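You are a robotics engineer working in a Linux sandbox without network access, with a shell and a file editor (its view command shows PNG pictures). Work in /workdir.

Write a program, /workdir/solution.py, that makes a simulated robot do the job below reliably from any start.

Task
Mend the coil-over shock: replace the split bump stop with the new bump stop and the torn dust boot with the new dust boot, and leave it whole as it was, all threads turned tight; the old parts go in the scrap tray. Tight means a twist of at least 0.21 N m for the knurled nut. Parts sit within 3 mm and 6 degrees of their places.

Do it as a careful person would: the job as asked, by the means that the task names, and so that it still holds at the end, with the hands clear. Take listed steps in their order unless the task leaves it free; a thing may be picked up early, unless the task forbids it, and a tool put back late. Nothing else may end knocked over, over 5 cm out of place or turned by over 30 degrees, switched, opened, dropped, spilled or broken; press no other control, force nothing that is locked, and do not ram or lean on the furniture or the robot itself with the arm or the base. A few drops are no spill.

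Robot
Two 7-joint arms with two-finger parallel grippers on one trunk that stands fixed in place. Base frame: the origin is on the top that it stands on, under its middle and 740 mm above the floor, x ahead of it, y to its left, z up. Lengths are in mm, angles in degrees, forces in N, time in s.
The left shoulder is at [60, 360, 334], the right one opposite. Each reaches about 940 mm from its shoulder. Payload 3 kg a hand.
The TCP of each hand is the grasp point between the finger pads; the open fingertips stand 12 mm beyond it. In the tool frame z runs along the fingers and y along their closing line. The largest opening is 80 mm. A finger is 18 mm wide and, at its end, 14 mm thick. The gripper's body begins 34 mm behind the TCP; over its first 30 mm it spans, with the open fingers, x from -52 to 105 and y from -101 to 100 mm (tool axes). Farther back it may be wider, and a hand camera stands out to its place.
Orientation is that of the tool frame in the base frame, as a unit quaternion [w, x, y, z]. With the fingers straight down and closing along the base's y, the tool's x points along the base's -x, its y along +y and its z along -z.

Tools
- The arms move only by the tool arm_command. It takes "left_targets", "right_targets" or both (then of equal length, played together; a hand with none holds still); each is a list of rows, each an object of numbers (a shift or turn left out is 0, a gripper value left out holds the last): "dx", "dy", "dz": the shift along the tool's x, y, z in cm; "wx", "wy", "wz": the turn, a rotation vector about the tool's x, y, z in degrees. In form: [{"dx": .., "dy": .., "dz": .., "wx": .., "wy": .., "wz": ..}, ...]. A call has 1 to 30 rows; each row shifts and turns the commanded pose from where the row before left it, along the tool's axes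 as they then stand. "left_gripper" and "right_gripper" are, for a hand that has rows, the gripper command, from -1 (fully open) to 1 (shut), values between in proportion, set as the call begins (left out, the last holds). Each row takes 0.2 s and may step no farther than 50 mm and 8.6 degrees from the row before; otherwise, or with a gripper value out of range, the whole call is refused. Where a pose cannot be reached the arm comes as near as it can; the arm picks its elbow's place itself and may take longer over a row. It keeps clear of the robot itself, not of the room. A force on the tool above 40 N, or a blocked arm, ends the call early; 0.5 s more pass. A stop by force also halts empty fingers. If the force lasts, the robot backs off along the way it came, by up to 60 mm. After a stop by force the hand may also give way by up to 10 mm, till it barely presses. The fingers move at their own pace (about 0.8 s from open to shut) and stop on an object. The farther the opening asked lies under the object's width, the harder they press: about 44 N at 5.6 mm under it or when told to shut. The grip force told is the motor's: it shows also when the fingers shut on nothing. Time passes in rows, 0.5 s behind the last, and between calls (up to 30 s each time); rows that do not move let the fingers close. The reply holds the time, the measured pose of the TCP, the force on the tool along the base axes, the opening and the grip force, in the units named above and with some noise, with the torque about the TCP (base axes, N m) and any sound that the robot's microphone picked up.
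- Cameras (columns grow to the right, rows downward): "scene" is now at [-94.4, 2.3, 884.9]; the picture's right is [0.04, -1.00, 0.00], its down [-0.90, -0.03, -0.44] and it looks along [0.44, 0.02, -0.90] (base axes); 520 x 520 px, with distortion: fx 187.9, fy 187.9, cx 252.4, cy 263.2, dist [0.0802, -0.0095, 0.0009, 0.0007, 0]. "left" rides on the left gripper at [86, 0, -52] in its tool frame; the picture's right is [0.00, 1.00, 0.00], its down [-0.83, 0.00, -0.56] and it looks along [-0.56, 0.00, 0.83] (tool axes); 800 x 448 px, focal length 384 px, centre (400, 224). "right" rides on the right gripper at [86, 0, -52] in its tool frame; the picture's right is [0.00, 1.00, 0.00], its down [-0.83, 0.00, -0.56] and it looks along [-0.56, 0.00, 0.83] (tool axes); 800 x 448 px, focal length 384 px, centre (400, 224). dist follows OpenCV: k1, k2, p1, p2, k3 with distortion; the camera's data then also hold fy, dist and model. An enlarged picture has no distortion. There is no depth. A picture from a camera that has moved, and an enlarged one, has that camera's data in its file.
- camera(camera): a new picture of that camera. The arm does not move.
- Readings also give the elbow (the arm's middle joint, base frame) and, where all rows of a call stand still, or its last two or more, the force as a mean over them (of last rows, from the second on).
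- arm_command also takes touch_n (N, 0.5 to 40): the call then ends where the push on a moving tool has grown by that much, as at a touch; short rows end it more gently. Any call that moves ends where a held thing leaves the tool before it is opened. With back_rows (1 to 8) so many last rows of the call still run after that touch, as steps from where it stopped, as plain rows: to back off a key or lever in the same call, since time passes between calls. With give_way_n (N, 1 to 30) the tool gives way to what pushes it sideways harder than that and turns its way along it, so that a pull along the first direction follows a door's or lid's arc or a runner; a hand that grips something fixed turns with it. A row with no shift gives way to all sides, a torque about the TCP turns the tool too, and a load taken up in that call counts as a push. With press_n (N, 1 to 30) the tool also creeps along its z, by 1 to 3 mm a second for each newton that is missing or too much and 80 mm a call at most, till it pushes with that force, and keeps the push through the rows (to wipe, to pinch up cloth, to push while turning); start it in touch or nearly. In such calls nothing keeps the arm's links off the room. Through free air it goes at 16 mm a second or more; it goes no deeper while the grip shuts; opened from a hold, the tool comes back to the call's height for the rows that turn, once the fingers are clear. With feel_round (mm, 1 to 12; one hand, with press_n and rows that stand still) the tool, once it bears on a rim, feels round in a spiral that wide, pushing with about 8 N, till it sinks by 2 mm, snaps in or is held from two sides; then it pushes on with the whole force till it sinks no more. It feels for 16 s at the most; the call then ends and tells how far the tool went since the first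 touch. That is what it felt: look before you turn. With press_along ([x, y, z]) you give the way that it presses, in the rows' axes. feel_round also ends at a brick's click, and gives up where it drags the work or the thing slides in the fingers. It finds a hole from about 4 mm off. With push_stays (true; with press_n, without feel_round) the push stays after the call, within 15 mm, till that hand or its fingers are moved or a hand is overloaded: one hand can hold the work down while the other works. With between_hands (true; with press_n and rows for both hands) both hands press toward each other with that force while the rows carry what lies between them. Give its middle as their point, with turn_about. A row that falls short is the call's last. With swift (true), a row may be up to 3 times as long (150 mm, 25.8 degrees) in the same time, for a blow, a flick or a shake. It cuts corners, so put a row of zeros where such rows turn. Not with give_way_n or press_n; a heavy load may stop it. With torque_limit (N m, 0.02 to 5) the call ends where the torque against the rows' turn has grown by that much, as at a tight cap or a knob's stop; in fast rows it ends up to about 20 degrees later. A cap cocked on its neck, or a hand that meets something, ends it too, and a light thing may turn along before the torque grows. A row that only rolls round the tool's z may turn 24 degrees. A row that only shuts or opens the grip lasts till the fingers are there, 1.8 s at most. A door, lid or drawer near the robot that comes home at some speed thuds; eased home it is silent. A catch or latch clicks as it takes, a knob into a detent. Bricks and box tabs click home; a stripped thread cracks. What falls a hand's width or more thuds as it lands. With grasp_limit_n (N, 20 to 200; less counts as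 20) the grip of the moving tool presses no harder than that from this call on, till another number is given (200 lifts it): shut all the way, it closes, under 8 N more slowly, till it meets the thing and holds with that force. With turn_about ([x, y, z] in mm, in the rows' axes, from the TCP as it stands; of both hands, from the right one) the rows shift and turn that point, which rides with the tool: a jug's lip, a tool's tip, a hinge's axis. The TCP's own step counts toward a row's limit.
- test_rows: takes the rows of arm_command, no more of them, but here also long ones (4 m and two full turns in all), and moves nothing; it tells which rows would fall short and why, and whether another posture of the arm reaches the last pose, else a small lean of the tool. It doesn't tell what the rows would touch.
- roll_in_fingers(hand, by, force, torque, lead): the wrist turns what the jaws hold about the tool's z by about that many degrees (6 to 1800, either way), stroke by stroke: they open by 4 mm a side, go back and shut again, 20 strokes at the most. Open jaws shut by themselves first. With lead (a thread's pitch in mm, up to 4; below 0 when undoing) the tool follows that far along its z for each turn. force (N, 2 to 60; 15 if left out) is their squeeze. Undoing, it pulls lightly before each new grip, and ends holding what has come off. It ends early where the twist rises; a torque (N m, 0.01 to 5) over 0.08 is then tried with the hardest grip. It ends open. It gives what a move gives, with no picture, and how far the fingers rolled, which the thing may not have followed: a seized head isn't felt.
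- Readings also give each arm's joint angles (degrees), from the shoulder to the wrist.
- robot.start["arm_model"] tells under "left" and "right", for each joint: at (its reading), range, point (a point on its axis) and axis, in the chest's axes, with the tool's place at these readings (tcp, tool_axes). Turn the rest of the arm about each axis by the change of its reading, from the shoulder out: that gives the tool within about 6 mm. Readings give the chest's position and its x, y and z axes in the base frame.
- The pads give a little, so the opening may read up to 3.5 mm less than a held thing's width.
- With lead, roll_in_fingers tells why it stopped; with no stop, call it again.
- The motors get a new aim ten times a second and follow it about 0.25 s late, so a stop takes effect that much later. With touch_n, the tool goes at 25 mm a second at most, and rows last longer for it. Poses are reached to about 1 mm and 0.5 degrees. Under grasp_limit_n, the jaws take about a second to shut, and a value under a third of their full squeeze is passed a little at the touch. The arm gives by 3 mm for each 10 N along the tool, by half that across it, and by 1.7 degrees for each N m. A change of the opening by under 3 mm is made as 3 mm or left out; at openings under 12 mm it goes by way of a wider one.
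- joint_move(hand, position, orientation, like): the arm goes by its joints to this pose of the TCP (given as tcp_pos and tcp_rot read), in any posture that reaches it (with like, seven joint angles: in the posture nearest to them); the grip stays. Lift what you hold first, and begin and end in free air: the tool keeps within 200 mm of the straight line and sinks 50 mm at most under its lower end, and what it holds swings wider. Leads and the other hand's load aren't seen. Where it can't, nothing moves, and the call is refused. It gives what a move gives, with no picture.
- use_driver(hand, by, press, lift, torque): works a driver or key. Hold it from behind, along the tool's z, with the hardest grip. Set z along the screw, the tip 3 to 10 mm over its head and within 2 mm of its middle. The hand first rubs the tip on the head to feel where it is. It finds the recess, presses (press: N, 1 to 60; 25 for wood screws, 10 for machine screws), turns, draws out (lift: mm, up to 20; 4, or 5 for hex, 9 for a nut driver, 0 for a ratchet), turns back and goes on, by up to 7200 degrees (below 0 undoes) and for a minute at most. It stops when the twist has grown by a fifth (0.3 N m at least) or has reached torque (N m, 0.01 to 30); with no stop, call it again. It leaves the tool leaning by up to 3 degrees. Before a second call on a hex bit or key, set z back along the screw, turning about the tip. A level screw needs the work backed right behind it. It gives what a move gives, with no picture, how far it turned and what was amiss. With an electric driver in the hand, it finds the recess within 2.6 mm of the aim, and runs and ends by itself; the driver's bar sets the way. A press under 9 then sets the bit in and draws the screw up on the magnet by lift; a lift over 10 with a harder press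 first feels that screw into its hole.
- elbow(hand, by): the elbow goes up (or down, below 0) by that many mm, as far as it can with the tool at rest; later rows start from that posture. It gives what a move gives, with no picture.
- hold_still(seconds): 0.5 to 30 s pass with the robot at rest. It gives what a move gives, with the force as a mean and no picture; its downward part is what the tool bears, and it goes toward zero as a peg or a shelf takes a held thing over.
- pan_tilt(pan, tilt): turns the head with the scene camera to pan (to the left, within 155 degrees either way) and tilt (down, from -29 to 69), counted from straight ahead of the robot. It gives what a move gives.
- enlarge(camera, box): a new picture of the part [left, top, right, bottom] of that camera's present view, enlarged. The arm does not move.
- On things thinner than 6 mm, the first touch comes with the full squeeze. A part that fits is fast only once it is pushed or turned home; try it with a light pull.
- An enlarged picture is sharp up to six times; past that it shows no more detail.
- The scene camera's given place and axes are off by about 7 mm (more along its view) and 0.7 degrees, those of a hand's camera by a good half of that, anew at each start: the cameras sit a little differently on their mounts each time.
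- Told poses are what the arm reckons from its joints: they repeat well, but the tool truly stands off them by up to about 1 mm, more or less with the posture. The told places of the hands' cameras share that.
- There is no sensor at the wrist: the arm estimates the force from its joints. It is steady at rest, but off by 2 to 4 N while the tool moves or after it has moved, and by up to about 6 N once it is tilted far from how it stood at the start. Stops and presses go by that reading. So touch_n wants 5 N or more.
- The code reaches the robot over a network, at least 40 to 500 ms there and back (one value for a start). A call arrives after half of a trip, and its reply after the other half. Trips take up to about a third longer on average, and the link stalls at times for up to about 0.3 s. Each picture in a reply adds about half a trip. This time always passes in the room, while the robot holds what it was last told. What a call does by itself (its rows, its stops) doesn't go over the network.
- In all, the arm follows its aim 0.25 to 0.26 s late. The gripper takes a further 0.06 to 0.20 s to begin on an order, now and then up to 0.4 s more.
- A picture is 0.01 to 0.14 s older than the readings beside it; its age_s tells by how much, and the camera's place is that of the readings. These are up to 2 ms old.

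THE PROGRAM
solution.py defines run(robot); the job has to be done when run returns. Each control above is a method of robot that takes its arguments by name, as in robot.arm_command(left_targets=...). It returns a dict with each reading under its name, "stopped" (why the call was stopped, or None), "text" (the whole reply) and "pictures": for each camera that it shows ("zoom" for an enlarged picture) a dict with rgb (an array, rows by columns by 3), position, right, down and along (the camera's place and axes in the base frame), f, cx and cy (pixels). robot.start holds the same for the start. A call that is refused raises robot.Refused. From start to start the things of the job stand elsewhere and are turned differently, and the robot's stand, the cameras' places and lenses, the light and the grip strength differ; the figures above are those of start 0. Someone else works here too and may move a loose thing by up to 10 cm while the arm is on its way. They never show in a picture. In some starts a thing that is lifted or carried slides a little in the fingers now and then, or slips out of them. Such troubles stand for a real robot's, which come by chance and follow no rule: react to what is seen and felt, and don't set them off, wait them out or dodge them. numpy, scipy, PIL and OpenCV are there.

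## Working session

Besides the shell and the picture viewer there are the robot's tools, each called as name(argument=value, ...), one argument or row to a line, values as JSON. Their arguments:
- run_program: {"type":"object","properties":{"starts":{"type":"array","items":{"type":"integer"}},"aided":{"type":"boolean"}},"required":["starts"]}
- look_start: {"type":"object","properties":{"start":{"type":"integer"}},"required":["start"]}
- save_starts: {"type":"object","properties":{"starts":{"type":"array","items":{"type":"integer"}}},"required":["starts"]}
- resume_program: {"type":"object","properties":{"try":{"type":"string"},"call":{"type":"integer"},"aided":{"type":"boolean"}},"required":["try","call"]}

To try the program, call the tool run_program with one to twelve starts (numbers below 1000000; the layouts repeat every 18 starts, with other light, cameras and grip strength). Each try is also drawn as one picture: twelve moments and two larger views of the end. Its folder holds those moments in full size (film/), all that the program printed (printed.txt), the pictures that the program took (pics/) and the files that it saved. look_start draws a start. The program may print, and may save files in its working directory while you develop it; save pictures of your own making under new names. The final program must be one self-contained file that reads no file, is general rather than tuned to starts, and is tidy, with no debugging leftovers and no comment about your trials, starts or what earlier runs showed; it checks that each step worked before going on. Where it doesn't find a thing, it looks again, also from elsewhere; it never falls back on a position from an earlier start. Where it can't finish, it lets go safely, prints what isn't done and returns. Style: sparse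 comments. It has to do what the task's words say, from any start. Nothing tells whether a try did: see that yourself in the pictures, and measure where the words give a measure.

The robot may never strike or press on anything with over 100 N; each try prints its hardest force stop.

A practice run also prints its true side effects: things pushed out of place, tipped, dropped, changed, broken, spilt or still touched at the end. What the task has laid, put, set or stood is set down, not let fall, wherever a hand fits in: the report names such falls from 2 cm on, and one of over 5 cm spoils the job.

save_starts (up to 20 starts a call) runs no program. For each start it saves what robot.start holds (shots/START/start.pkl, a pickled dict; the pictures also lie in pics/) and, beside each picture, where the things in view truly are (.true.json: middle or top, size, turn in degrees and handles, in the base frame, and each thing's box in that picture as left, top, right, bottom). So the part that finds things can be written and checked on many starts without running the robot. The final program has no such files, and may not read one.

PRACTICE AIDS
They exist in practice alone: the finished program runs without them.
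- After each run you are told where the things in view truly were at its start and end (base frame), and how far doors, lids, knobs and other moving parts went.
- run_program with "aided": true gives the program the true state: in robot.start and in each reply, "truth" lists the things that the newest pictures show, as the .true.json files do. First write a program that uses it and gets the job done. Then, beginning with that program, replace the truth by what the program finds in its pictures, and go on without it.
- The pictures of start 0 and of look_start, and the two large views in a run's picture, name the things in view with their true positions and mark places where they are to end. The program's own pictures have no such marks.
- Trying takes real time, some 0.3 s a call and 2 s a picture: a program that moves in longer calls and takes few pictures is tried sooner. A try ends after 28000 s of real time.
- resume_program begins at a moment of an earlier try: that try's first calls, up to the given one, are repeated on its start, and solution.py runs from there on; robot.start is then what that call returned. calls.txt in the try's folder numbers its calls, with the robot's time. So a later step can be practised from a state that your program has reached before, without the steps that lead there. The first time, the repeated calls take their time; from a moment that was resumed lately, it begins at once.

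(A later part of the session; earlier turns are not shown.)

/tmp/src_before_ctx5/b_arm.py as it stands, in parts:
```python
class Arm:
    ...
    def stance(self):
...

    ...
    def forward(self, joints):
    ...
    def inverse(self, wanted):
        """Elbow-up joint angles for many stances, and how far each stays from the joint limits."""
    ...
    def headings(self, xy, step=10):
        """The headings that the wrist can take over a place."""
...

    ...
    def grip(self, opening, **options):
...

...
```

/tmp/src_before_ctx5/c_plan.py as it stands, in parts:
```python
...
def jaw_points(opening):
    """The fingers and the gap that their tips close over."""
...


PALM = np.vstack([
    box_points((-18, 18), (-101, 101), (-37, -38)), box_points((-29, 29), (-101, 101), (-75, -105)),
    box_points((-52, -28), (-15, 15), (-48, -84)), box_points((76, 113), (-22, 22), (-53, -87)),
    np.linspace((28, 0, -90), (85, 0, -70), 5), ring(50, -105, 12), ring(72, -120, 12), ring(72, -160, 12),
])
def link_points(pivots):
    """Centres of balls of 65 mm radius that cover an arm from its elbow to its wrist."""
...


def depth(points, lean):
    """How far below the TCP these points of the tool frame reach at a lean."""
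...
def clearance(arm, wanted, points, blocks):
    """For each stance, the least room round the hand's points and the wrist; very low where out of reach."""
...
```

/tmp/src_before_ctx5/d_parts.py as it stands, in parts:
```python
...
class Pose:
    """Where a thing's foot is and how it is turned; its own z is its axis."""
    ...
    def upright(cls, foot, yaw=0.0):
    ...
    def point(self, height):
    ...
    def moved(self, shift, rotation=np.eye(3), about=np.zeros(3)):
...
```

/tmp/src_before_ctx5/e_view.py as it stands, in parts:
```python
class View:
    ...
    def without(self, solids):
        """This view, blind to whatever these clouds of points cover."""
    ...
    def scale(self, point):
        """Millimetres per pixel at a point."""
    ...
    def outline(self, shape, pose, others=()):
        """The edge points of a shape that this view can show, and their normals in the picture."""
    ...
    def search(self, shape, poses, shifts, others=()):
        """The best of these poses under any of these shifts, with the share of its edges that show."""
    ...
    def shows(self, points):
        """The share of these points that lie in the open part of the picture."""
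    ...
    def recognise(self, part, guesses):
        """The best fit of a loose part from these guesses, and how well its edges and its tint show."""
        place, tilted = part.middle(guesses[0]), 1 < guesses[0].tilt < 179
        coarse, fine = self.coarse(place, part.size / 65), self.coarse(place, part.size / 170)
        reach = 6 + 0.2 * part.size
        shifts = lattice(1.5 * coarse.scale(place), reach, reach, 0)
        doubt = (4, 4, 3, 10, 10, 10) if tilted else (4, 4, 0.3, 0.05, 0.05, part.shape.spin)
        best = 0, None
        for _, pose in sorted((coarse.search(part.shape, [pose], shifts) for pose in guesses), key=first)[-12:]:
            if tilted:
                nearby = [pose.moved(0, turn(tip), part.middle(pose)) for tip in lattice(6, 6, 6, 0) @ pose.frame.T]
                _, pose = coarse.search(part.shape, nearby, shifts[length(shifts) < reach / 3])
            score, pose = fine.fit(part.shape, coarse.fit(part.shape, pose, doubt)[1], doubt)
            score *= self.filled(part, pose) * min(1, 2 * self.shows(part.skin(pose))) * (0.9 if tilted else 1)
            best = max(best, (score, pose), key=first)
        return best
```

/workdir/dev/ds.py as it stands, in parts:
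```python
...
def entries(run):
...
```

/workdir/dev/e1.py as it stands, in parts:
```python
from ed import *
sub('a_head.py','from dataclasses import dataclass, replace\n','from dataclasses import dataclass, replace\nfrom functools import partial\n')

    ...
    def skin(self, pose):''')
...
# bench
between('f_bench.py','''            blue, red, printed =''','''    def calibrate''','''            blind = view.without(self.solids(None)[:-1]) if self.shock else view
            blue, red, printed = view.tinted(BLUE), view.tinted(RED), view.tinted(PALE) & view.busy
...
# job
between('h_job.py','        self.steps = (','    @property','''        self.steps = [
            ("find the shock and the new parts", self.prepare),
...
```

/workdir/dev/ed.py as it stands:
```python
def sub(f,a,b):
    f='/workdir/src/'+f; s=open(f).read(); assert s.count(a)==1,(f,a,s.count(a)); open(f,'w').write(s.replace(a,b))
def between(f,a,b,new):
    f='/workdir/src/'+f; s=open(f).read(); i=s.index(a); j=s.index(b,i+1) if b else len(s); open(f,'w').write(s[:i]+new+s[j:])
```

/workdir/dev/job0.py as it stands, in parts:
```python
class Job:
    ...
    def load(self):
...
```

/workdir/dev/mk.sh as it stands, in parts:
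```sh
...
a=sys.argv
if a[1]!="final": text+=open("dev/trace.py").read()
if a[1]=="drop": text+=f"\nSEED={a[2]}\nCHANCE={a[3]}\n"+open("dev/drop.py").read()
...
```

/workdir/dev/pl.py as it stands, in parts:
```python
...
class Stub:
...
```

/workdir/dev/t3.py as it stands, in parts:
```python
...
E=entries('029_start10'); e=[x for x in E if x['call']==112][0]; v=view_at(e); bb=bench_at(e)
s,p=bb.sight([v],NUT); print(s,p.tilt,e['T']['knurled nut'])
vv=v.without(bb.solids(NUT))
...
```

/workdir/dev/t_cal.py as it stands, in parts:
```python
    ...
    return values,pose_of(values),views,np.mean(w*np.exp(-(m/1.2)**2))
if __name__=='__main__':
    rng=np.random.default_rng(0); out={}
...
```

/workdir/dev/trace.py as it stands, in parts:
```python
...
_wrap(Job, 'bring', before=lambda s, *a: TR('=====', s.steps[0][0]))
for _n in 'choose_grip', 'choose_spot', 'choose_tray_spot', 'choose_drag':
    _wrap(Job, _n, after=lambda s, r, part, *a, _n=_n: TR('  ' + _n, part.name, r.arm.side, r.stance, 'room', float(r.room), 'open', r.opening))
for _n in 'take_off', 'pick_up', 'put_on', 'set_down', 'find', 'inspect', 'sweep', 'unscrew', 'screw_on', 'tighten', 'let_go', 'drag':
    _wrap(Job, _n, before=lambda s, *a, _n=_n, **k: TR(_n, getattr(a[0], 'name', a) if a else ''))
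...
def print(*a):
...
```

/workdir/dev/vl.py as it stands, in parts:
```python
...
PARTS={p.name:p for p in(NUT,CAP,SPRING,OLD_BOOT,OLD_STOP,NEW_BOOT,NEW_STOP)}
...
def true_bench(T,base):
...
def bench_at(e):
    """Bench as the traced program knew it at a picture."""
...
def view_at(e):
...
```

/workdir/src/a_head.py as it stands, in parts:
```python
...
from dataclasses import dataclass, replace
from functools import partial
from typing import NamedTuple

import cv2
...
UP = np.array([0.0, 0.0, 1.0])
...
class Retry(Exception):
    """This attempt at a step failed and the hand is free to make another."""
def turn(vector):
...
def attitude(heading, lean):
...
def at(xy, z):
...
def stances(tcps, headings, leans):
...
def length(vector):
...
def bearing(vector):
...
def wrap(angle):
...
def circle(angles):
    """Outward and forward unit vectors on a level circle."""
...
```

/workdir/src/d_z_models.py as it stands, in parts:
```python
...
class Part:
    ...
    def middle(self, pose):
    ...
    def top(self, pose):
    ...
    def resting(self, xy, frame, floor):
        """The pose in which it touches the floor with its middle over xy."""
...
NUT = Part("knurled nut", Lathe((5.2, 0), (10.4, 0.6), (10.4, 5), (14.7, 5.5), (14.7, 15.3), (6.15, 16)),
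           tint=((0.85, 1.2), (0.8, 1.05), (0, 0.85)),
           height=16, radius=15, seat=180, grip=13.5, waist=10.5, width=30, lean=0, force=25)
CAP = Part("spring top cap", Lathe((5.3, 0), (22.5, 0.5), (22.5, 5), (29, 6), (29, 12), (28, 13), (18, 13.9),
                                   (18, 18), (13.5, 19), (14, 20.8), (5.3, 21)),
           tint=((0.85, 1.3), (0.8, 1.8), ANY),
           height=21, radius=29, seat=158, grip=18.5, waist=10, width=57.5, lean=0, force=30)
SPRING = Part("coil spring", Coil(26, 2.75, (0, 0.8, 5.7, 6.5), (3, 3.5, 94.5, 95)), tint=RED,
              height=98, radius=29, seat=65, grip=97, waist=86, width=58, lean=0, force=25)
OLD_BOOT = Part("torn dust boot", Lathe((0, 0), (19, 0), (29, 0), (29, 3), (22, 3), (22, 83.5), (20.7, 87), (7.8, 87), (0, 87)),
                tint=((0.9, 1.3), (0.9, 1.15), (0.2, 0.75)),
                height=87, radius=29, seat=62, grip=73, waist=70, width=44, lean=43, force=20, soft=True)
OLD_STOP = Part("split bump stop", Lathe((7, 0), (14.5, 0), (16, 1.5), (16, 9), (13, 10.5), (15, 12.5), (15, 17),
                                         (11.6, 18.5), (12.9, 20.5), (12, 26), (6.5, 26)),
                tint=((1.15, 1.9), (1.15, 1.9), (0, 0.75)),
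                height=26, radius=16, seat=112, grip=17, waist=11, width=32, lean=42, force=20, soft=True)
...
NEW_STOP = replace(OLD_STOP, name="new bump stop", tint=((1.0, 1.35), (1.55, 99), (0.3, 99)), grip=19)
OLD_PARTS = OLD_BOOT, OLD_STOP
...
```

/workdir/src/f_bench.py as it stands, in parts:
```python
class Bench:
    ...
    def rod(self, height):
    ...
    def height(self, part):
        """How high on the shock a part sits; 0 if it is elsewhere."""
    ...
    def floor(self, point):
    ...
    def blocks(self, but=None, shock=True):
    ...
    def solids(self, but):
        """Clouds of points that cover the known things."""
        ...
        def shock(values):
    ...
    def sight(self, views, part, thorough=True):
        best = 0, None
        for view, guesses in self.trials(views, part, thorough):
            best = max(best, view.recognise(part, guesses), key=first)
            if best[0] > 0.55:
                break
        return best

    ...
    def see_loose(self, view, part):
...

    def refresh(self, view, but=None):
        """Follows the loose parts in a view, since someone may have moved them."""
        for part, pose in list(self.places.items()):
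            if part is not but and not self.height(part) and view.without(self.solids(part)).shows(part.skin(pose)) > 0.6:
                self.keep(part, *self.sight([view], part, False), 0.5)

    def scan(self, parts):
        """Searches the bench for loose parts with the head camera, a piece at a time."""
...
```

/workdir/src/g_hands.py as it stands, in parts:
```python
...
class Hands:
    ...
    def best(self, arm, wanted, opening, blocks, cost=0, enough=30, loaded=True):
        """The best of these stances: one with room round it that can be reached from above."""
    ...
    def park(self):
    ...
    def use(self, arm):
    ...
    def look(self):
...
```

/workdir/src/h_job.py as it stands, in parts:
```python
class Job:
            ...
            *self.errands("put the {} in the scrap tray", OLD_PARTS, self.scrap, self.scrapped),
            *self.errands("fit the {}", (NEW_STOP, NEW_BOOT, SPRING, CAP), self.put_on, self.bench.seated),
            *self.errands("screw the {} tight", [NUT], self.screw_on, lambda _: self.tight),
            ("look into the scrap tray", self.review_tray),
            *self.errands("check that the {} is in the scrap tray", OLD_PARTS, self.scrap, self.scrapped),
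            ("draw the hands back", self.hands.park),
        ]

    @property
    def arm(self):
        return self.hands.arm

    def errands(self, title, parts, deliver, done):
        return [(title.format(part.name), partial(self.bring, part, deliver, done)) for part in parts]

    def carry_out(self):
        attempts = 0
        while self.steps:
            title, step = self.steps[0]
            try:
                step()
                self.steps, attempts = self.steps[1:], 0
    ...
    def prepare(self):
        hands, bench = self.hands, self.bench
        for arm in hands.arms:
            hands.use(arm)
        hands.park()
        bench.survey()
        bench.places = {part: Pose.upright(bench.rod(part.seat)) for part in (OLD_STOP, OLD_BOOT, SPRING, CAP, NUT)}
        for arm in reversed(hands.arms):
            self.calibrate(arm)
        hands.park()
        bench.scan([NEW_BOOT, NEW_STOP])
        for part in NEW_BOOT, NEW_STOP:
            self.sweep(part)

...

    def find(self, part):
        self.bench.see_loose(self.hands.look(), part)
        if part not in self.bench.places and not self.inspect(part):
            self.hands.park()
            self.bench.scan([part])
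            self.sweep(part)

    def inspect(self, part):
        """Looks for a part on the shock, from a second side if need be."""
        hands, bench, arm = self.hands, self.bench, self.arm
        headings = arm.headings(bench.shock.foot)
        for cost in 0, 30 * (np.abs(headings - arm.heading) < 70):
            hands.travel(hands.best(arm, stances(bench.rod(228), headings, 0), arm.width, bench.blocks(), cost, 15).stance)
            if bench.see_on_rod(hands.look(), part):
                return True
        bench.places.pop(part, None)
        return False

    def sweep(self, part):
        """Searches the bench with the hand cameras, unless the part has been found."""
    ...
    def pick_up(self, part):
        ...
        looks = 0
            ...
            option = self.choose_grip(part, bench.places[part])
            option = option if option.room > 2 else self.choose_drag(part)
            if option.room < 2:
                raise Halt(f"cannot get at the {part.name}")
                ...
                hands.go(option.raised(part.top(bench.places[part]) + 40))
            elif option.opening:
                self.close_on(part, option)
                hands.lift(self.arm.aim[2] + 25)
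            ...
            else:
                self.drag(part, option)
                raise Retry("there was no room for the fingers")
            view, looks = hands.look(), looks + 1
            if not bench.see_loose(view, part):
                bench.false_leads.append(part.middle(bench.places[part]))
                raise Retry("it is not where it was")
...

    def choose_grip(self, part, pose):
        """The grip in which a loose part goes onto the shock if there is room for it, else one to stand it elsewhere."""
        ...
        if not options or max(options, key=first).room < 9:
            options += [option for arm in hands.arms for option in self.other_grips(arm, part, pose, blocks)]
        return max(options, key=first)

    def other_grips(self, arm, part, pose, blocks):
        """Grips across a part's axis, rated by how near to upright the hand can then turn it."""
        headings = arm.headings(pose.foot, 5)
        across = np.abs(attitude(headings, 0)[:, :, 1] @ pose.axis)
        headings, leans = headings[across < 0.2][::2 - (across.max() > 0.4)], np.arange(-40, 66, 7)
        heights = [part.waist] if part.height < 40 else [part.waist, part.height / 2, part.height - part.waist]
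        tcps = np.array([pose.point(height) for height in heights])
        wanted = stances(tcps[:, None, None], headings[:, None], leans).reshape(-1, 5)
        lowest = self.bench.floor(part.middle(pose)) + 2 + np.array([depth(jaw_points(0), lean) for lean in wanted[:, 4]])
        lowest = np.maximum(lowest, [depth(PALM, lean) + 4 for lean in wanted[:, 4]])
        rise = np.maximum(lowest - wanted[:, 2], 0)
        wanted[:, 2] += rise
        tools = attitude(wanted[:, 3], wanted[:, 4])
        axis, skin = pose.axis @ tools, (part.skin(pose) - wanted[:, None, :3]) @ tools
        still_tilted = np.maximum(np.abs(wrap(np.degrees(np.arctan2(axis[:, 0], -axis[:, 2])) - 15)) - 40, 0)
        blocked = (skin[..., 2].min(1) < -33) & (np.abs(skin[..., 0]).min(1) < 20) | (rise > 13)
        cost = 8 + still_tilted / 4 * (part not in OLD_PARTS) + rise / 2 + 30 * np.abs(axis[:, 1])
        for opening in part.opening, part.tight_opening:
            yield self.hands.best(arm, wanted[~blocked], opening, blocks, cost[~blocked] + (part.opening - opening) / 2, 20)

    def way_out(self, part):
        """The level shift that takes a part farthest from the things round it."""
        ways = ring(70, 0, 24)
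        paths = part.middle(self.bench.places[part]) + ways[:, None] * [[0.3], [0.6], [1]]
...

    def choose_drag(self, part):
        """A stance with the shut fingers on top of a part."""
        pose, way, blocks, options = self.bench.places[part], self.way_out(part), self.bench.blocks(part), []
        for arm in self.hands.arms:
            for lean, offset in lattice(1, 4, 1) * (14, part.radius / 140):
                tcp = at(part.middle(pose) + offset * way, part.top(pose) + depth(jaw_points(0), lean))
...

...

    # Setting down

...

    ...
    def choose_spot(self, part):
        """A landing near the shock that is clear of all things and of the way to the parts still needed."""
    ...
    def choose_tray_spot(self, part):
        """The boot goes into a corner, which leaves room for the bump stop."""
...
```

```bash
cd /workdir/dev; ls ../shots/0 ../shots/0/pics; cat > dry.py <<'P'
from pl import *
import json,glob
def layout(n):
    T={}
    for f in glob.glob(f'/workdir/shots/{n}/**/*.true.json',recursive=True):
        d=json.load(open(f)); d=d if isinstance(d,list) else d.get('things',d)
        T.update({t['name']:t for t in d})
    for r in sorted(glob.glob(f'/workdir/runs/0*_start{n}/log.jsonl')):
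        for l in open(r):
            for t in json.loads(l).get('truth') or []: T.setdefault(t['name'],t)
    return T
def fresh(n):
    T=layout(n); job=Job(Stub(n)); base=at(T['knurled nut']['centre'],0); b=true_bench(T,base)
    b.places.update({p:Pose.upright(b.rod(p.seat)) for p in (OLD_STOP,OLD_BOOT,SPRING,CAP,NUT)})
    b.bare=lambda s:(np.abs(s[:,1]-base[1])<560)&(s[:,0]<base[0]+330); job.bench=job.hands.bench=b
    for a in job.hands.arms:
        spot=a.shoulder+(290,a.sign*170); j,_=a.inverse(np.r_[spot,440,bearing(spot-a.shoulder)-a.sign*45,0][None]); tcp,_,piv,_=a.forward(j)
        job.hands.arms[a.side=='left'].in_the_way=np.vstack([link_points(piv)[0],(tcp+piv[:,6])/2,(piv[:,0]+piv[:,3])/2])
    return job
def hold(job,part):
    h=job.hands; tool=attitude(0,part.lean); h.held=part; h.hold=Pose.upright(-UP*part.grip).moved(0,tool.T); job.bench.places.pop(part)
def put(job,o):
    h=job.hands; job.bench.places[h.held]=h.hold.moved(o.stance[:3],attitude(*o.stance[3:])); h.held=None; h.arm.heading=o.stance[3]
if __name__=='__main__':
  for n in map(int,sys.argv[1:]):
    job=fresh(n); out=[]
    for p in NUT,CAP,SPRING: hold(job,p); o=job.choose_spot(p); put(job,o); out.append(round(o.room))
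    keep=dict(job.bench.places)
    for arm in job.hands.arms:
        job.bench.places=dict(keep); job.hands.arm=arm; out.append(arm.side)
        for p in OLD_BOOT,OLD_STOP:
            foot=job.bench.rod(p.seat); r=job.hands.best(arm,stances(foot+UP*p.grip,arm.headings(foot,5),p.lean),p.opening,job.bench.blocks(shock=False)).room
            hold(job,p); o=job.choose_tray_spot(p); put(job,o); out.append((round(r),round(o.room),round(o.stance[4])))
    print(n,round(length(job.bench.tray.foot[:2]-(60,360))),out,flush=True)
P
(python3 dry.py 0 1 2 3 4 5 6 7 8 > /tmp/d1.txt 2>&1 &  python3 dry.py 9 10 11 12 13 14 15 16 17 > /tmp/d2.txt 2>&1; wait); cat /tmp/d1.txt /tmp/d2.txt
```

```text
../shots/0:
pics
start.pkl

../shots/0/pics:
000_left.json
000_left.png
000_left.true.json
000_right.json
000_right.png
000_right.true.json
000_scene.json
000_scene.png
000_scene.true.json
0 262 [40, 29, 63, 'left', (103, 12, 43), (100, 11, 17), 'right', (72, 12, 43), (71, 11, 29)]
1 309 [28, 31, 47, 'left', (54, 12, 43), (61, 9, 29), 'right', (105, 12, 43), (56, 11, 29)]
2 312 [34, 28, 29, 'left', (64, 12, 43), (63, 9, 29), 'right', (53, 12, 43), (54, 11, 29)]
3 255 [40, 38, 49, 'left', (78, 12, 43), (77, 9, 29), 'right', (75, 12, 43), (75, 13, 0)]
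4 381 [34, 31, 30, 'left', (78, 12, 43), (73, 11, 29), 'right', (62, 12, 43), (58, 11, 29)]
5 294 [28, 35, 29, 'left', (87, 12, 43), (87, 9, 29), 'right', (72, 12, 43), (67, 11, 29)]
6 206 [34, 31, 52, 'left', (71, 12, 43), (89, 0, 42), 'right', (90, 12, 43), (92, 11, 0)]
7 396 [34, 44, 41, 'left', (102, 12, 43), (98, 11, 17), 'right', (99, 12, 43), (86, 11, 29)]
8 307 [34, 44, 37, 'left', (70, 12, 43), (66, 8, 29), 'right', (64, 12, 43), (60, 11, 29)]
9 261 [41, 34, 36, 'left', (81, 12, 43), (78, 9, 29), 'right', (76, 12, 43), (74, 11, 29)]
10 232 [34, 40, 49, 'left', (64, 12, 43), (55, 3, 29), 'right', (59, 12, 43), (61, 10, 29)]
11 292 [28, 34, 47, 'left', (83, 12, 43), (82, 11, 29), 'right', (67, 12, 43), (67, 11, 29)]
12 329 [31, 60, 31, 'left', (32, 12, 43), (59, 9, 17), 'right', (101, 12, 43), (107, 3, 17)]
13 267 [28, 43, 65, 'left', (77, 12, 43), (73, 11, 29), 'right', (62, 12, 43), (59, 11, 29)]
14 351 [31, 29, 67, 'left', (53, 12, 43), (52, 11, 29), 'right', (93, 12, 43), (57, 10, 29)]
15 212 [32, 70, 33, 'left', (97, 12, 43), (96, 9, 29), 'right', (84, 12, 43), (83, 9, 29)]
16 249 [38, 37, 45, 'left', (54, 12, 43), (57, 11, 29), 'right', (50, 12, 43), (48, 10, 29)]
17 285 [41, 33, 54, 'left', (58, 12, 43), (55, 9, 29), 'right', (55, 12, 43), (49, 11, 29)]
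```

```bash
cd /workdir/dev; python3 - <<'P'
from ed import *
sub('h_job.py','''    def errands(''','''    @property
    def tray_arm(self):
        """The arm that is neither cramped nor stretched over the scrap tray."""
        return min(self.hands.arms, key=lambda arm: abs(length(self.bench.tray.foot[:2] - arm.shoulder) - 480))

    def errands(''')
sub('h_job.py','''        hands, bench, arm = self.hands, self.bench, self.arm
        arm.grip(part.opening)
        if not self.inspect(part):''','''        hands, bench = self.hands, self.bench
        arm = self.tray_arm if part in OLD_PARTS else self.arm
        hands.use(arm)
        arm.grip(part.opening)
        if not self.inspect(part):''')
sub('h_job.py','''blocks)]
        return max(options, key=first)

    def other_grips''','''blocks)]
        return max(options, key=lambda option: option.score - 12 * (part in OLD_PARTS and option.arm is not self.tray_arm))

    def other_grips''')
between('h_job.py','''        for arm in self.hands.arms:
            for lean, offset in''','''        return max(options, key=first)

    def drag''','''        for arm, lean, offset in product(self.hands.arms, range(-30, 71, 10), (0, part.radius / 140)):
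            tcp = at(part.middle(pose) + offset * way, part.top(pose) + depth(jaw_points(0), lean))
            wanted = stances(tcp, arm.headings(tcp), lean)
            cost = 100 * (clearance(arm, wanted + np.r_[way, 0, 0], jaw_points(0), blocks) < 2) + 30 * offset
            options.append(self.hands.best(arm, wanted, 0, blocks, cost + abs(lean) / 10, 15))
''')
sub('a_head.py','from functools import partial\n','from functools import partial\nfrom itertools import product\n')
P
python3 t2.py; sh mk.sh resume 029_start12 112 1
```

```text
029_start12 True [ -4.78 -41.7   15.75] 180 grip left [324.5   59.8   23.46 -98.63  58.  ] -5.1 drag left [324.5   52.3   37.3  -89.33  60.  ] 2.5 [ -0. -70.   0.] 0.4 1.4 2.6
029_start10 True [-49.72  -1.97  11.04] 43 grip left [ 280.28   -0.72   22.66 -172.69   58.  ] 3.2 drag right [274.46  -0.44  40.78 109.17  50.  ] 3.7 [-70.   0.   0.] 2.2 0.6 2.6
029_start11 True [-56.56 -39.19  11.43] 158 grip right [273.69  61.33  15.83   3.55 -26.  ] 3.9 drag left [272.74  61.34  35.93 -94.56  60.  ] 15.2 [-70.   0.   0.] 2.2 0.6 2.9
029_start2 True [112.11  58.6   28.18] 90 grip left [305.21   8.36  28.55  -6.42   2.  ] 4.0 drag left [342.2    7.37  69.7  -11.33 -10.  ] 23.8 [49.5 49.5  0. ] 8.3 0.9 2.6
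[283.91 289.64  20.56   2.33  42.26] 2.1191736457965185 2.543837785720825
1716 solution.py
```

resume_program(
  try="029_start12",
  call=112,
  aided=true,
)

```text
start 12: the program ran to its end; ended at 213 s after 21 calls; force stops 0; side effects: none; picture: runs/030_start12/film.png
truly, at the start (base frame, mm): new bump stop middle [293.0, -82.0, 13.0], turned 116.0 degrees; new dust boot middle [151.0, 28.0, 44.0], turned 71.0 degrees; coil spring middle [330.0, 100.0, 114.0], turned -90.0 degrees; spring top cap middle [330.0, 100.0, 169.0], turned -90.0 degrees; knurled nut middle [330.0, 100.0, 188.0], turned -90.0 degrees; torn dust boot middle [330.0, 100.0, 106.0], turned -90.0 degrees; w scrap top [387.0, 397.0, 4.0], turned -105.0 degrees; leaflet middle [603.0, -7.0, 133.0], turned -89.0 degrees
truly, at the end (base frame, mm): new bump stop middle [293.0, -82.0, 13.0], turned 116.0 degrees; new dust boot middle [151.0, 28.0, 44.0], turned 71.0 degrees; coil spring middle [330.0, 100.0, 114.0], turned -90.0 degrees; spring top cap middle [330.0, 100.0, 169.0], turned -90.0 degrees; knurled nut middle [324.0, 59.0, 18.0], turned -61.0 degrees; torn dust boot middle [330.0, 100.0, 106.0], turned -90.0 degrees; w scrap top [387.0, 397.0, 4.0], turned -105.0 degrees
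[5] Trying again to take off the knurled nut: it is not where it was
[20] Done: the shock has its new bump stop and dust boot, and the old ones are in the scrap tray.
[20] calls 20 robot s 211.6 cpu s 12
```

```bash
cd /workdir; cut -c1-200 runs/030_start12/trace.txt; ls runs/030_start12/pics
```

```text
[1 0s] ===== take off the knurled nut
[1 0s] find knurled nut
[2 0s]   see ['find'] knurled nut 0.64 OK at [324.3, 59.9, 16.0] tilt 180 err [0.3, 0.9, -2.0] truetilt 180
[2 0s] pick_up knurled nut
[2 0s]   choose_grip knurled nut left [324.3, 59.95, 23.46, -98.63, 58.0] room -5.24 open 52
[2 0s]   choose_drag knurled nut left [324.3, 52.45, 37.29, -89.34, 60.0] room 2.4 open 0
[2 0s] cpu 4.8 pick_up/grip
[5 193s]   see ['pick_up'] knurled nut 0.32 NO at [323.1, 61.0, 16.0] tilt 180 err [-0.9, 2.0, -2.0] truetilt 180
[5 193s] PRINT Trying again to take off the knurled nut: it is not where it was
[7 196s] ===== take off the knurled nut
[7 196s] find knurled nut
[8 196s]   see ['find'] knurled nut 0.37 NO at [338.0, 309.9, 16.1] tilt 124 err [14.0, 250.9, -1.9] truetilt 180
[8 196s] inspect knurled nut
[8 196s] cpu 4.4 find/inspect/travel/go/move
[10 203s]   see ['find', 'inspect'] knurled nut 0.13 NO at [329.3, 101.6, 183.9] tilt 0 err [5.3, 42.6, 165.9] truetilt 180
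[12 206s]   see ['find', 'inspect'] knurled nut 0.11 NO at [329.3, 101.4, 186.1] tilt 0 err [5.3, 42.4, 168.1] truetilt 180
[20 212s]   see ['find'] knurled nut 0.72 OK at [321.4, 59.6, 16.0] tilt 0 err [-2.6, 0.6, -2.0] truetilt 180
[20 212s] sweep knurled nut
[20 212s] PRINT Done: the shock has its new bump stop and dust boot, and the old ones are in the scrap tray.
[20 212s] PRINT calls 20 robot s 211.6 cpu s 12
138_left.json
138_left.png
139_scene.json
139_scene.png
140_zoom.json
140_zoom.png
141_left.json
141_left.png
145_left.json
145_left.png
148_left.json
148_left.png
150_left.json
150_left.png
153_left.json
153_left.png
156_zoom.json
156_zoom.png
157_zoom.json
157_zoom.png
158_zoom.json
158_zoom.png
159_zoom.json
159_zoom.png
160_zoom.json
160_zoom.png
161_zoom.json
161_zoom.png
```

```bash
cd /workdir/dev; cat ds.py | head -40
```

```text
import json,glob,sys,os,numpy as np,cv2
def load(f):
    d={k:(np.array(v) if isinstance(v,list) else v) for k,v in json.load(open(f[:-4]+'.json')).items()}
    d['rgb']=cv2.imread(f)[:,:,::-1].copy(); d['file']=f; return d
def entries(run):
    run=run if run.startswith('/') else '/workdir/runs/'+run
    E=[d for d in map(json.loads,open(run+'/log.jsonl')) if d['kind']=='pic']
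    F=sorted(f for f in glob.glob(run+'/pics/*.png') if not os.path.basename(f).startswith('000'))
    F=sorted(F,key=lambda f:int(os.path.basename(f).split('_')[0]))[-len(E):] if len(F)>len(E) else F
    for e,f in zip(E,F): e['file']=f; e['T']={t['name']:t for t in e.get('truth') or []}
    return E
if __name__=='__main__':
    # ds.py cols scale tagpattern runs...
    import re
    cols,sc,pat=int(sys.argv[1]),float(sys.argv[2]),sys.argv[3]
    S=[e for r in sys.argv[4:] for e in entries(r) if re.search(pat,e['tag'])]
    ims=[cv2.resize(cv2.imread(e['file']),None,fx=sc,fy=sc,interpolation=cv2.INTER_AREA if sc<1 else cv2.INTER_CUBIC) for e in S]
    H=max(i.shape[0] for i in ims);W=max(i.shape[1] for i in ims)
    M=np.zeros((-(-len(ims)//cols)*H,cols*W,3),np.uint8)
    for k,(i,e) in enumerate(zip(ims,S)):
        r,c=divmod(k,cols); M[r*H:r*H+i.shape[0],c*W:c*W+i.shape[1]]=i
        cv2.putText(M,e['file'].split('/')[-3][-7:]+' '+str(e['call'])+' '+e['tag'],(c*W+3,r*H+12),0,0.4,(0,255,0),1)
    cv2.imwrite('/tmp/m.png',M); print(len(S))
```

View /workdir/runs/030_start12/pics/145_left.png

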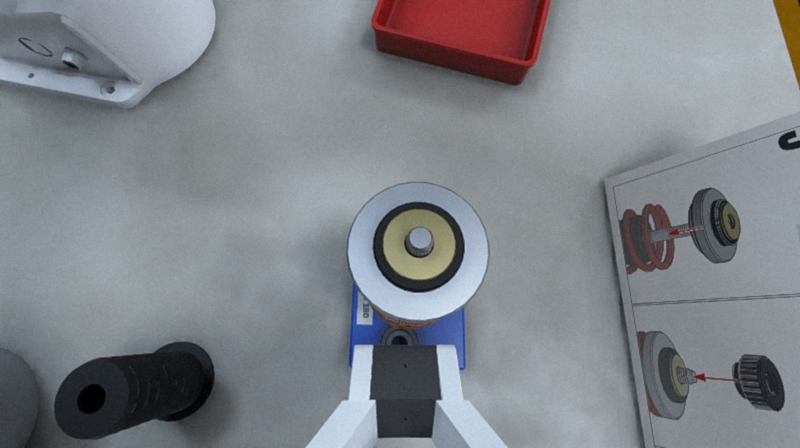

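```bash
cd /workdir/dev; cat > t6.py <<'P'
from vl import *
import glob
R={}
for run in [r.split('/')[-1] for r in sorted(glob.glob('/workdir/runs/0[23][790]_start*'))]:
    try: E=entries(run)
    except Exception as x: continue
    for e in E:
        if not e.get('shock') or not e.get('tray') or 'check_hold' in e['tag'] or not re.search('pick_up|find|set_down',e['tag']): continue
        b=bench_at(e); v=None
        for part in NUT,CAP,NEW_STOP:
            t=e['T'].get(part.name)
            if not t or t['centre'][2]>30 or 5<t['tilt']<175 or part.name not in e['step']: continue
            v=v or view_at(e); vv=v.without(b.solids(part)); m=np.array(t['centre'])+(-0.8,-0.3,0)
            p=part.resting(m,turn([t['tilt']>90 and 180 or 0,0,0]),b.floor(m)); q=p.moved(0,turn([180,0,0]),part.middle(p))
            if vv.shows(part.skin(p))<0.8: continue
            s,p=vv.recognise(part,[p]); s2,q=vv.recognise(part,[q])
            n=len(vv.outline(part.shape,p)[0]); n2=len(vv.outline(part.shape,q)[0]) if q else 0
            R.setdefault(part.name,[]).append((round(v.scale(m),2),t['tilt'],round(s,2),round(s2,2),n,n2,e['side'][0]))
for k,r in R.items():
    print(k)
    for x in sorted(r): print('  ',*x,'<<<' if x[3]>x[2]-0.05 else '')
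P
timeout 560 python3 t6.py > /tmp/o.txt; python3 - <<'P'
L=open('/tmp/o.txt').read().split('\n')
print(len(L)); out=''
for l in L: out+=(l.strip()+' | ') if l.startswith(' ') else '\n'+l+'\n'
print(out.replace('np.float64','')[:9000])
P
```

```text
76

knurled nut
0.32 0 0.62 0.29 91 133 l | 0.35 0 0.58 0.3 91 137 l | 0.36 0 0.58 0.29 91 136 l | 0.36 0 0.6 0.3 91 137 l | 0.37 0 0.62 0.28 94 142 l | 0.38 0 0.68 0.3 94 142 l | 0.39 0 0.61 0.22 95 142 l | 0.39 0 0.61 0.28 94 142 l | 0.41 0 0.59 0.28 95 143 l | 0.41 0 0.66 0.27 95 143 l | 0.41 0 0.69 0.34 94 142 l | 0.65 0 0.78 0.38 93 132 l | 0.66 0 0.71 0.31 93 133 l | 0.67 0 0.7 0.33 106 146 l | 0.69 0 0.73 0.33 105 147 l | 0.69 0 0.79 0.28 92 132 l | 0.7 0 0.66 0.34 105 149 l | 0.7 0 0.73 0.35 104 149 l | 0.7 0 0.74 0.31 106 146 l | 0.72 0 0.63 0.33 106 148 l | 0.73 180 0.64 0.58 114 74 l | 0.73 180 0.64 0.58 115 75 l | 0.76 0 0.7 0.37 103 149 l | 0.79 180 0.56 0.72 73 74 l <<< | 
spring top cap
0.33 0 0.66 0.27 293 187 l | 0.34 0 0.71 0.25 291 188 r | 0.35 0 0.69 0.28 292 188 r | 0.36 0 0.66 0.25 282 186 r | 0.36 0 0.76 0.25 292 189 l | 0.36 0 0.78 0.25 292 190 l | 0.37 0 0.74 0.23 292 189 l | 0.38 0 0.78 0.25 290 190 l | 0.43 0 0.76 0.26 289 191 l | 0.43 0 0.76 0.3 290 189 l | 0.44 0 0.64 0.27 291 190 l | 0.44 0 0.68 0.31 221 156 r | 0.44 0 0.73 0.33 290 189 l | 0.45 0 0.74 0.25 290 191 l | 0.45 0 0.75 0.32 290 190 l | 0.46 0 0.73 0.24 292 190 l | 0.47 0 0.68 0.29 292 191 l | 0.49 0 0.71 0.24 275 179 r | 0.66 0 0.73 0.28 292 197 l | 0.67 0 0.7 0.31 294 199 r | 0.67 0 0.71 0.31 292 197 r | 0.68 0 0.73 0.3 297 197 r | 0.69 0 0.66 0.37 297 198 l | 0.69 0 0.71 0.26 290 198 l | 0.69 0 0.71 0.26 290 199 l | 0.7 0 0.72 0.29 297 198 l | 0.7 0 0.73 0.31 290 197 l | 0.7 0 0.75 0.29 291 191 r | 0.71 0 0.71 0.25 290 193 l | 0.76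 0 0.74 0.32 274 183 r | 0.82 0 0.65 0.34 297 197 l | 
new bump stop
0.36 0 0.72 0.28 182 130 l | 0.37 0 0.67 0.24 183 131 r | 0.37 0 0.67 0.31 186 151 r | 0.37 0 0.68 0.34 184 163 r | 0.38 0 0.66 0.31 179 167 l | 0.39 0 0.58 0.27 182 130 l | 0.39 0 0.59 0.3 183 130 l | 0.41 0 0.71 0.31 184 139 r | 0.42 0 0.68 0.37 179 167 l | 0.74 0 0.61 0.43 190 143 l | 0.74 0 0.67 0.43 213 133 l | 0.74 0 0.68 0.48 191 143 r | 0.76 0 0.65 0.51 216 133 r | 0.76 0 0.68 0.48 197 135 r | 0.77 0 0.63 0.48 216 134 l | 0.77 0 0.64 0.45 179 135 r | 0.78 0 0.59 0.43 216 133 l | 
```

```bash
cd /workdir/dev; python3 - <<'P'
from ed import *
sub('e_view.py','''        best = 0, None
        for _, pose in sorted((coarse''','''        fits = []
        for _, pose in sorted((coarse''')
sub('e_view.py','''            best = max(best, (score, pose), key=first)
        return best''','''            fits.append((score * np.sqrt(len(fine.outline(part.shape, pose)[0])), score, pose))
        return max(fits, key=first)[1:]''')
sub('f_bench.py','''    def refresh(self, view, but=None):''','''    def in_view(self, view, part):
        return view.without(self.solids(part)).shows(part.skin(self.places[part])) > 0.6

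    def refresh(self, view, but=None):''')
sub('f_bench.py','''        for part, pose in list(self.places.items()):
            if part is not but and not self.height(part) and view.without(self.solids(part)).shows(part.skin(pose)) > 0.6:''','''        for part in list(self.places):
            if part is not but and not self.height(part) and self.in_view(view, part):''')
sub('h_job.py','''            if not bench.see_loose(view, part):
                bench.false_leads''','''            if bench.in_view(view, part) and not bench.see_loose(view, part):
                bench.false_leads''')
between('h_job.py','    def find(self','    def inspect','''    def find(self, part):
        hands, bench = self.hands, self.bench
        if not (bench.see_loose(hands.look(), part) or self.inspect(part) or bench.see_loose(hands.look(), part)):
            hands.park()
            bench.scan([part])
            self.sweep(part)

''')
P
cat > t7.py <<'P'
from vl import *
import glob
for run in [r.split('/')[-1] for r in sorted(glob.glob('/workdir/runs/0[23][790]_start*'))]:
    out=[]
    for e in entries(run):
        if e['tag']!='pick_up': continue
        b=bench_at(e); part=[p for n,p in PARTS.items() if n in e['step']][0]
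        if part in b.places: out.append(round(float(view_at(e).without(b.solids(part)).shows(part.skin(b.places[part]))),2))
    print(run,out)
P
python3 t7.py;  sh mk.sh resume 029_start12 112 1
```

```text
1719 solution.pyTraceback (most recent call last):
  File "/workdir/dev/t7.py", line 5, in <module>
    for e in entries(run):
             ~~~~~~~^^^^^
  File "/workdir/dev/ds.py", line 7, in entries
    E=[d for d in map(json.loads,open(run+'/log.jsonl')) if d['kind']=='pic']
                                 ~~~~^^^^^^^^^^^^^^^^^^
FileNotFoundError: [Errno 2] No such file or directory: '/workdir/runs/020_start0/log.jsonl'
```

resume_program(
  try="029_start12",
  call=112,
  aided=true,
)

```text
start 12: the program ran to its end; ended at 323 s after 57 calls; force stops 0; side effects: none; picture: runs/031_start12/film.png
truly, at the start (base frame, mm): new bump stop middle [293.0, -82.0, 13.0], turned 116.0 degrees; new dust boot middle [151.0, 28.0, 44.0], turned 71.0 degrees; coil spring middle [330.0, 100.0, 114.0], turned -90.0 degrees; spring top cap middle [330.0, 100.0, 169.0], turned -90.0 degrees; knurled nut middle [330.0, 100.0, 188.0], turned -90.0 degrees; torn dust boot middle [330.0, 100.0, 106.0], turned -90.0 degrees; w scrap top [387.0, 397.0, 4.0], turned -105.0 degrees; leaflet middle [603.0, -7.0, 133.0], turned -89.0 degrees
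truly, at the end (base frame, mm): new bump stop middle [292.0, -82.0, 13.0], turned 116.0 degrees; new dust boot middle [151.0, 28.0, 44.0], turned 71.0 degrees; coil spring middle [330.0, 100.0, 114.0], turned -90.0 degrees; spring top cap middle [330.0, 100.0, 169.0], turned -90.0 degrees; knurled nut middle [325.0, 51.0, 18.0], turned -61.0 degrees; torn dust boot middle [330.0, 100.0, 106.0], turned -90.0 degrees; w scrap top [387.0, 397.0, 4.0], turned -105.0 degrees
[12] Trying again to take off the knurled nut: there was no room for the fingers
[37] Trying again to take off the knurled nut: there was no room for the fingers
[50] Trying again to take off the knurled nut: there was no room for the fingers
[56] Done: the shock has its new bump stop and dust boot, and the old ones are in the scrap tray.
[56] calls 56 robot s 323.4 cpu s 48
```

```bash
cd /workdir; cut -c1-200 runs/031_start12/trace.txt | grep -v "cpu "; python3 dev/lg.py 031_start12 5 13 nut | cut -c1-220
```

```text
[1 0s] ===== take off the knurled nut
[1 0s] find knurled nut
[2 0s]   see ['find'] knurled nut 0.66 OK at [324.4, 60.0, 16.0] tilt 180 err [0.4, 1.0, -2.0] truetilt 180
[2 0s] pick_up knurled nut
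[2 0s]   choose_grip knurled nut left [324.41, 59.98, 23.46, -98.62, 58.0] room -5.28 open 52
[2 0s]   choose_drag knurled nut left [324.41, 52.48, 37.29, -89.32, 60.0] room 2.35 open 0
[5 193s]   see ['pick_up'] new dust boot 0.72 OK at [150.2, 29.3, 43.4] tilt 0 err [-0.8, 1.3, -0.6] truetilt 0
[5 193s]   choose_grip knurled nut left [324.41, 59.98, 23.46, -88.62, 58.0] room -5.64 open 52
[5 193s]   choose_drag knurled nut left [324.41, 52.48, 37.29, -89.32, 60.0] room 2.35 open 0
[8 201s]   choose_grip knurled nut left [324.41, 59.98, 23.46, -88.62, 58.0] room -5.64 open 52
[8 201s]   choose_drag knurled nut left [324.41, 52.48, 37.29, -89.32, 60.0] room 2.35 open 0
[8 201s] drag knurled nut
[9 207s] stop: stopped in row 1 (left hand): the force on the tool changed by as much | pick_up/drag/lower/move
[12 214s] PRINT Trying again to take off the knurled nut: there was no room for the fingers
[14 222s] ===== take off the knurled nut
[14 222s] find knurled nut
[15 222s]   see ['find'] knurled nut 0.34 NO at [322.7, 306.1, 14.6] tilt 137 err [-1.3, 247.1, -3.4] truetilt 180 (stale)
[15 222s] inspect knurled nut
[17 229s]   see ['find', 'inspect'] knurled nut 0.1 NO at [329.2, 101.6, 184.2] tilt 0 err [5.2, 42.6, 166.2] truetilt 180 (stale)
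[19 232s]   see ['find', 'inspect'] knurled nut 0.13 NO at [329.3, 101.6, 186.0] tilt 0 err [5.3, 42.6, 168.0] truetilt 180 (stale)
[20 232s]   see ['find'] knurled nut 0.0 NO none
[27 237s]   see ['find'] knurled nut 0.67 OK at [324.4, 57.5, 16.0] tilt 180 err [0.4, -1.5, -2.0] truetilt 180 (stale)
[27 237s] sweep knurled nut
[27 237s] pick_up knurled nut
[27 237s]   choose_grip knurled nut left [324.36, 57.45, 23.46, -98.86, 58.0] room -2.76 open 52
[27 237s]   choose_drag knurled nut left [324.36, 49.95, 37.3, -89.56, 60.0] room 4.86 open 0
[30 250s]   see ['pick_up'] new dust boot 0.7 OK at [150.1, 29.6, 43.4] tilt 0 err [-0.9, 1.6, -0.6] truetilt 0 (stale)
[30 250s]   choose_grip knurled nut left [324.36, 57.45, 23.46, -88.86, 58.0] room -3.1 open 52
[30 250s]   choose_drag knurled nut left [324.36, 49.95, 37.3, -89.56, 60.0] room 4.86 open 0
[33 257s]   choose_grip knurled nut left [324.36, 57.45, 23.46, -88.86, 58.0] room -3.1 open 52
[33 257s]   choose_drag knurled nut left [324.36, 49.95, 37.3, -89.56, 60.0] room 4.86 open 0
[33 257s] drag knurled nut
[34 264s] stop: stopped in row 1 (left hand): the force on the tool changed by as much | pick_up/drag/lower/move
[37 271s] PRINT Trying again to take off the knurled nut: there was no room for the fingers
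[39 279s] ===== take off the knurled nut
[39 279s] find knurled nut
[40 279s]   see ['find'] knurled nut 0.56 OK at [325.4, 52.8, 16.0] tilt 180 err [0.4, 1.8, -2.0] truetilt 180
[40 279s] pick_up knurled nut
[40 279s]   choose_grip knurled nut left [325.36, 52.77, 23.46, -89.19, 58.0] room 0.6 open 52
[40 279s]   choose_drag knurled nut left [325.36, 45.27, 37.29, -89.87, 60.0] room 9.39 open 0
[43 287s]   see ['pick_up'] new dust boot 0.7 OK at [150.2, 29.4, 43.4] tilt 0 err [-0.8, 1.4, -0.6] truetilt 0
[43 287s]   choose_grip knurled nut left [325.36, 52.77, 23.46, -89.19, 58.0] room 0.6 open 52
[43 287s]   choose_drag knurled nut left [325.36, 45.27, 37.29, -89.87, 60.0] room 9.39 open 0
[46 295s]   choose_grip knurled nut left [325.36, 52.77, 23.46, -89.19, 58.0] room 0.6 open 52
[46 295s]   choose_drag knurled nut left [325.36, 45.27, 37.29, -89.87, 60.0] room 9.39 open 0
[46 295s] drag knurled nut
[47 301s] stop: stopped in row 1 (left hand): the force on the tool changed by as much | pick_up/drag/lower/move
[50 309s] PRINT Trying again to take off the knurled nut: there was no room for the fingers
[52 317s] ===== take off the knurled nut
[52 317s] find knurled nut
[53 317s]   see ['find'] knurled nut 0.68 OK at [324.7, 52.6, 16.0] tilt 0 err [-0.3, 1.6, -2.0] truetilt 180
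[56 323s] PRINT Done: the shock has its new bump stop and dust boot, and the old ones are in the scrap tray.
      pic pick_up
6 199.0 arm_ {'targets': 2} [324.6, 51.9, 215.1] [0.1, -2.7, 5.6] 0.0  [([324.0, 59.0, 18.0], 180)]
7 200.7 arm_ {'targets': 5} [324.7, 52.8, 63.6] [-0.2, -3.3, 5.2] 0.0  [([324.0, 59.0, 18.0], 180)]
      pic pick_up
9 206.7 arm_ {'targets': 1, 'touch_n': 7} [324.4, 53.0, 39.5] [0.2, -3.4, 6.7] 0.0 stopped in row 1 (left hand): the force on the tool changed by as much [([324.0, 59.0, 18.0], 180)]
10 210.6 arm_ {'targets': 16, 'press_n': 8, 'press_along': [-0.866228586013783, 0.0043300919368803314, 0.4996291495463212]} [324.2, -17.4, 30.7] [-1.6, -1.9, 4.6] 0.0  []
11 211.7 hold {'seconds': 0.5} [324.4, -17.2, 30.9] [-1.6, -1.9, 4.5] 0.0  []
12 213.9 arm_ {'targets': 1, 'touch_n': 12} [324.4, -17.1, 71.0] [-0.4, -1.9, 3.9] 0.0  []
13 215.1 arm_ {'targets': 1, 'gripper': -0.3} [324.4, -17.2, 70.9] [-0.5, -1.9, 3.9] 52.0  []
```

```bash
cd /workdir/dev; python3 - <<'P'
from ed import *
between('h_job.py','    def way_out(','    # Setting down','')
sub('a_head.py','from itertools import product\n','')
sub('h_job.py','''            option = option if option.room > 2 else self.choose_drag(part)
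''','')
sub('h_job.py','''            elif option.opening:
''','''            else:
''')
sub('h_job.py','''            else:
                self.drag(part, option)
                raise Retry("there was no room for the fingers")
''','')
between('h_job.py','    def other_grips(','    # Setting down','''    def other_grips(self, arm, part, pose, blocks):
        """Grips across a part's axis, also with the very fingertips, rated by how near to upright the hand can then turn it."""
        headings = arm.headings(pose.foot, 5)
        across = np.abs(attitude(headings, 0)[:, :, 1] @ pose.axis)
        headings, leans = headings[across < 0.2][::2 - (across.max() > 0.4)], np.arange(-40, 66, 7)
        heights = [part.waist] if part.height < 40 else [part.waist, part.height / 2, part.height - part.waist]
        tcps = np.array([pose.point(height) for height in heights])
        wanted = stances(tcps[:, None, None], headings[:, None], leans).reshape(-1, 5)
        lowest = self.bench.floor(part.middle(pose)) + 2 + np.array([depth(jaw_points(0), lean) for lean in wanted[:, 4]])
        lowest = np.maximum(lowest, [depth(PALM, lean) + 4 for lean in wanted[:, 4]])
        rise = np.maximum(lowest - wanted[:, 2], 0)
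        wanted[:, 2] += rise
        tools = attitude(wanted[:, 3], wanted[:, 4])
        axis, skin = pose.axis @ tools, (part.skin(pose) - wanted[:, None, :3]) @ tools
        still_tilted = np.maximum(np.abs(wrap(np.degrees(np.arctan2(axis[:, 0], -axis[:, 2])) - 15)) - 40, 0)
        usable = ((skin[..., 2].min(1) > -33) | (np.abs(skin[..., 0]).min(1) > 20)) & (rise < 13)
        cost = 8 + still_tilted / 4 * (part not in OLD_PARTS) + rise / 2 + 30 * np.abs(axis[:, 1])
        short = np.c_[tools[:, :2, 2], np.zeros((len(tools), 3))]
        for opening, back in (part.opening, 0), (part.tight_opening, 0), (part.tight_opening, 9):
            extra = (part.opening - opening) / 2 + 2 * back
            yield self.hands.best(arm, (wanted - back * short)[usable], opening, blocks, cost[usable] + extra, 20)

''')
s=open('trace.py').read().replace(", 'choose_drag':",":").replace(", 'drag':",":"); open('trace.py','w').write(s)
P
cat > t8.py <<'P'
from dry import *
n=int(sys.argv[1]); job=fresh(n); b=job.bench; full=dict(b.places); print(b.shock.foot)
for bare in (0,1):
  for r in (36,42,50,60):
    out=[]
    for a in range(0,360,45):
        b.places={p:q for p,q in full.items() if p is not NUT and not(bare and b.height(p))}
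        xy=b.shock.foot+r*circle(np.radians(a))[0]; pose=NUT.resting(xy,turn([180,0,0]),b.floor(xy)); b.places[NUT]=pose
        o=job.choose_grip(NUT,pose); out.append((round(o.room),round(o.stance[4]),round(length(o.stance[:2]-xy[:2]))))
    print(bare,r,out,flush=True)
P
(timeout 500 python3 t8.py 12 > /tmp/d1.txt 2>&1 & timeout 500 python3 t8.py 0 > /tmp/d2.txt 2>&1; wait); cat /tmp/d1.txt /tmp/d2.txt
```

```text
[330. 100.   0.]
0 36 [(-11, -33, 0), (-11, 58, 0), (-11, -33, 0), (-11, 58, 0), (-11, -33, 0), (-11, 58, 0), (-11, 58, 0), (-11, 58, 0)]
0 42 [(-5, -33, 0), (3, 58, 8), (-5, -33, 0), (3, 58, 8), (-5, -33, 0), (-5, 58, 0), (-5, 58, 0), (3, 58, 8)]
0 50 [(-12, 51, 0), (3, 58, 0), (3, -33, 0), (3, 58, 0), (-4, -26, 0), (3, 58, 8), (3, 58, 0), (3, 58, 0)]
0 60 [(-6, 51, 0), (4, 51, 7), (3, 51, 7), (4, 58, 0), (4, -26, 0), (1, -26, 0), (3, 51, 7), (3, 58, 0)]
1 36 [(-11, 51, 0), (-11, 58, 0), (-11, -33, 0), (-11, 58, 0), (-11, -33, 0), (-11, 58, 0), (-11, 58, 0), (-11, 58, 0)]
1 42 [(-5, -33, 0), (3, 58, 8), (-5, -33, 0), (3, 58, 8), (-5, -33, 0), (-5, 58, 0), (-5, 58, 0), (3, 58, 8)]
1 50 [(0, 37, 0), (3, 58, 0), (3, -33, 0), (3, 58, 0), (3, -26, 4), (3, 58, 8), (3, 58, 0), (3, 58, 0)]
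1 60 [(3, 37, 5), (4, 51, 7), (3, 51, 7), (4, 58, 0), (2, -12, 0), (1, -26, 0), (3, 51, 7), (3, 58, 0)]
[280. -50.   0.]
0 36 [(-11, 58, 0), (-11, 58, 0), (-11, -33, 0), (-17, -26, 0), (-18, -26, 0), (-11, 58, 0), (-11, 58, 0), (-11, 58, 0)]
0 42 [(-5, 58, 0), (-5, 58, 0), (-5, -33, 0), (-12, -26, 0), (-13, -26, 0), (2, 58, 8), (-7, 58, 0), (-5, 58, 0)]
0 50 [(-9, 51, 0), (3, -33, 0), (3, 58, 8), (-8, -26, 0), (-12, -26, 0), (3, 58, 0), (3, -33, 5), (3, -33, 0)]
0 60 [(5, -26, 4), (4, 58, 8), (-3, -26, 0), (-3, -19, 0), (-9, -19, 0), (2, 58, 0), (-4, 51, 0), (2, 51, 7)]
1 36 [(-11, 58, 0), (-11, 58, 0), (-11, -33, 0), (-17, -26, 0), (-10, -26, 0), (-11, 58, 0), (-11, 58, 0), (-11, 58, 0)]
1 42 [(-5, 58, 0), (-5, 58, 0), (-5, -33, 0), (-12, -26, 0), (-5, -26, 0), (2, 58, 8), (-7, 58, 0), (-5, 58, 0)]
1 50 [(2, 44, 0), (3, -33, 0), (3, 58, 8), (-8, -26, 0), (-5, -19, 0), (3, 58, 0), (2, -26, 0), (3, -33, 0)]
1 60 [(6, 44, 0), (4, 58, 8), (-1, -19, 0), (-3, -19, 0), (-6, -12, 0), (2, 58, 0), (-4, 51, 0), (2, 51, 7)]
```

```bash
cd /workdir/dev; sh mk.sh resume 029_start12 112 1
```

```text
1694 solution.py
```

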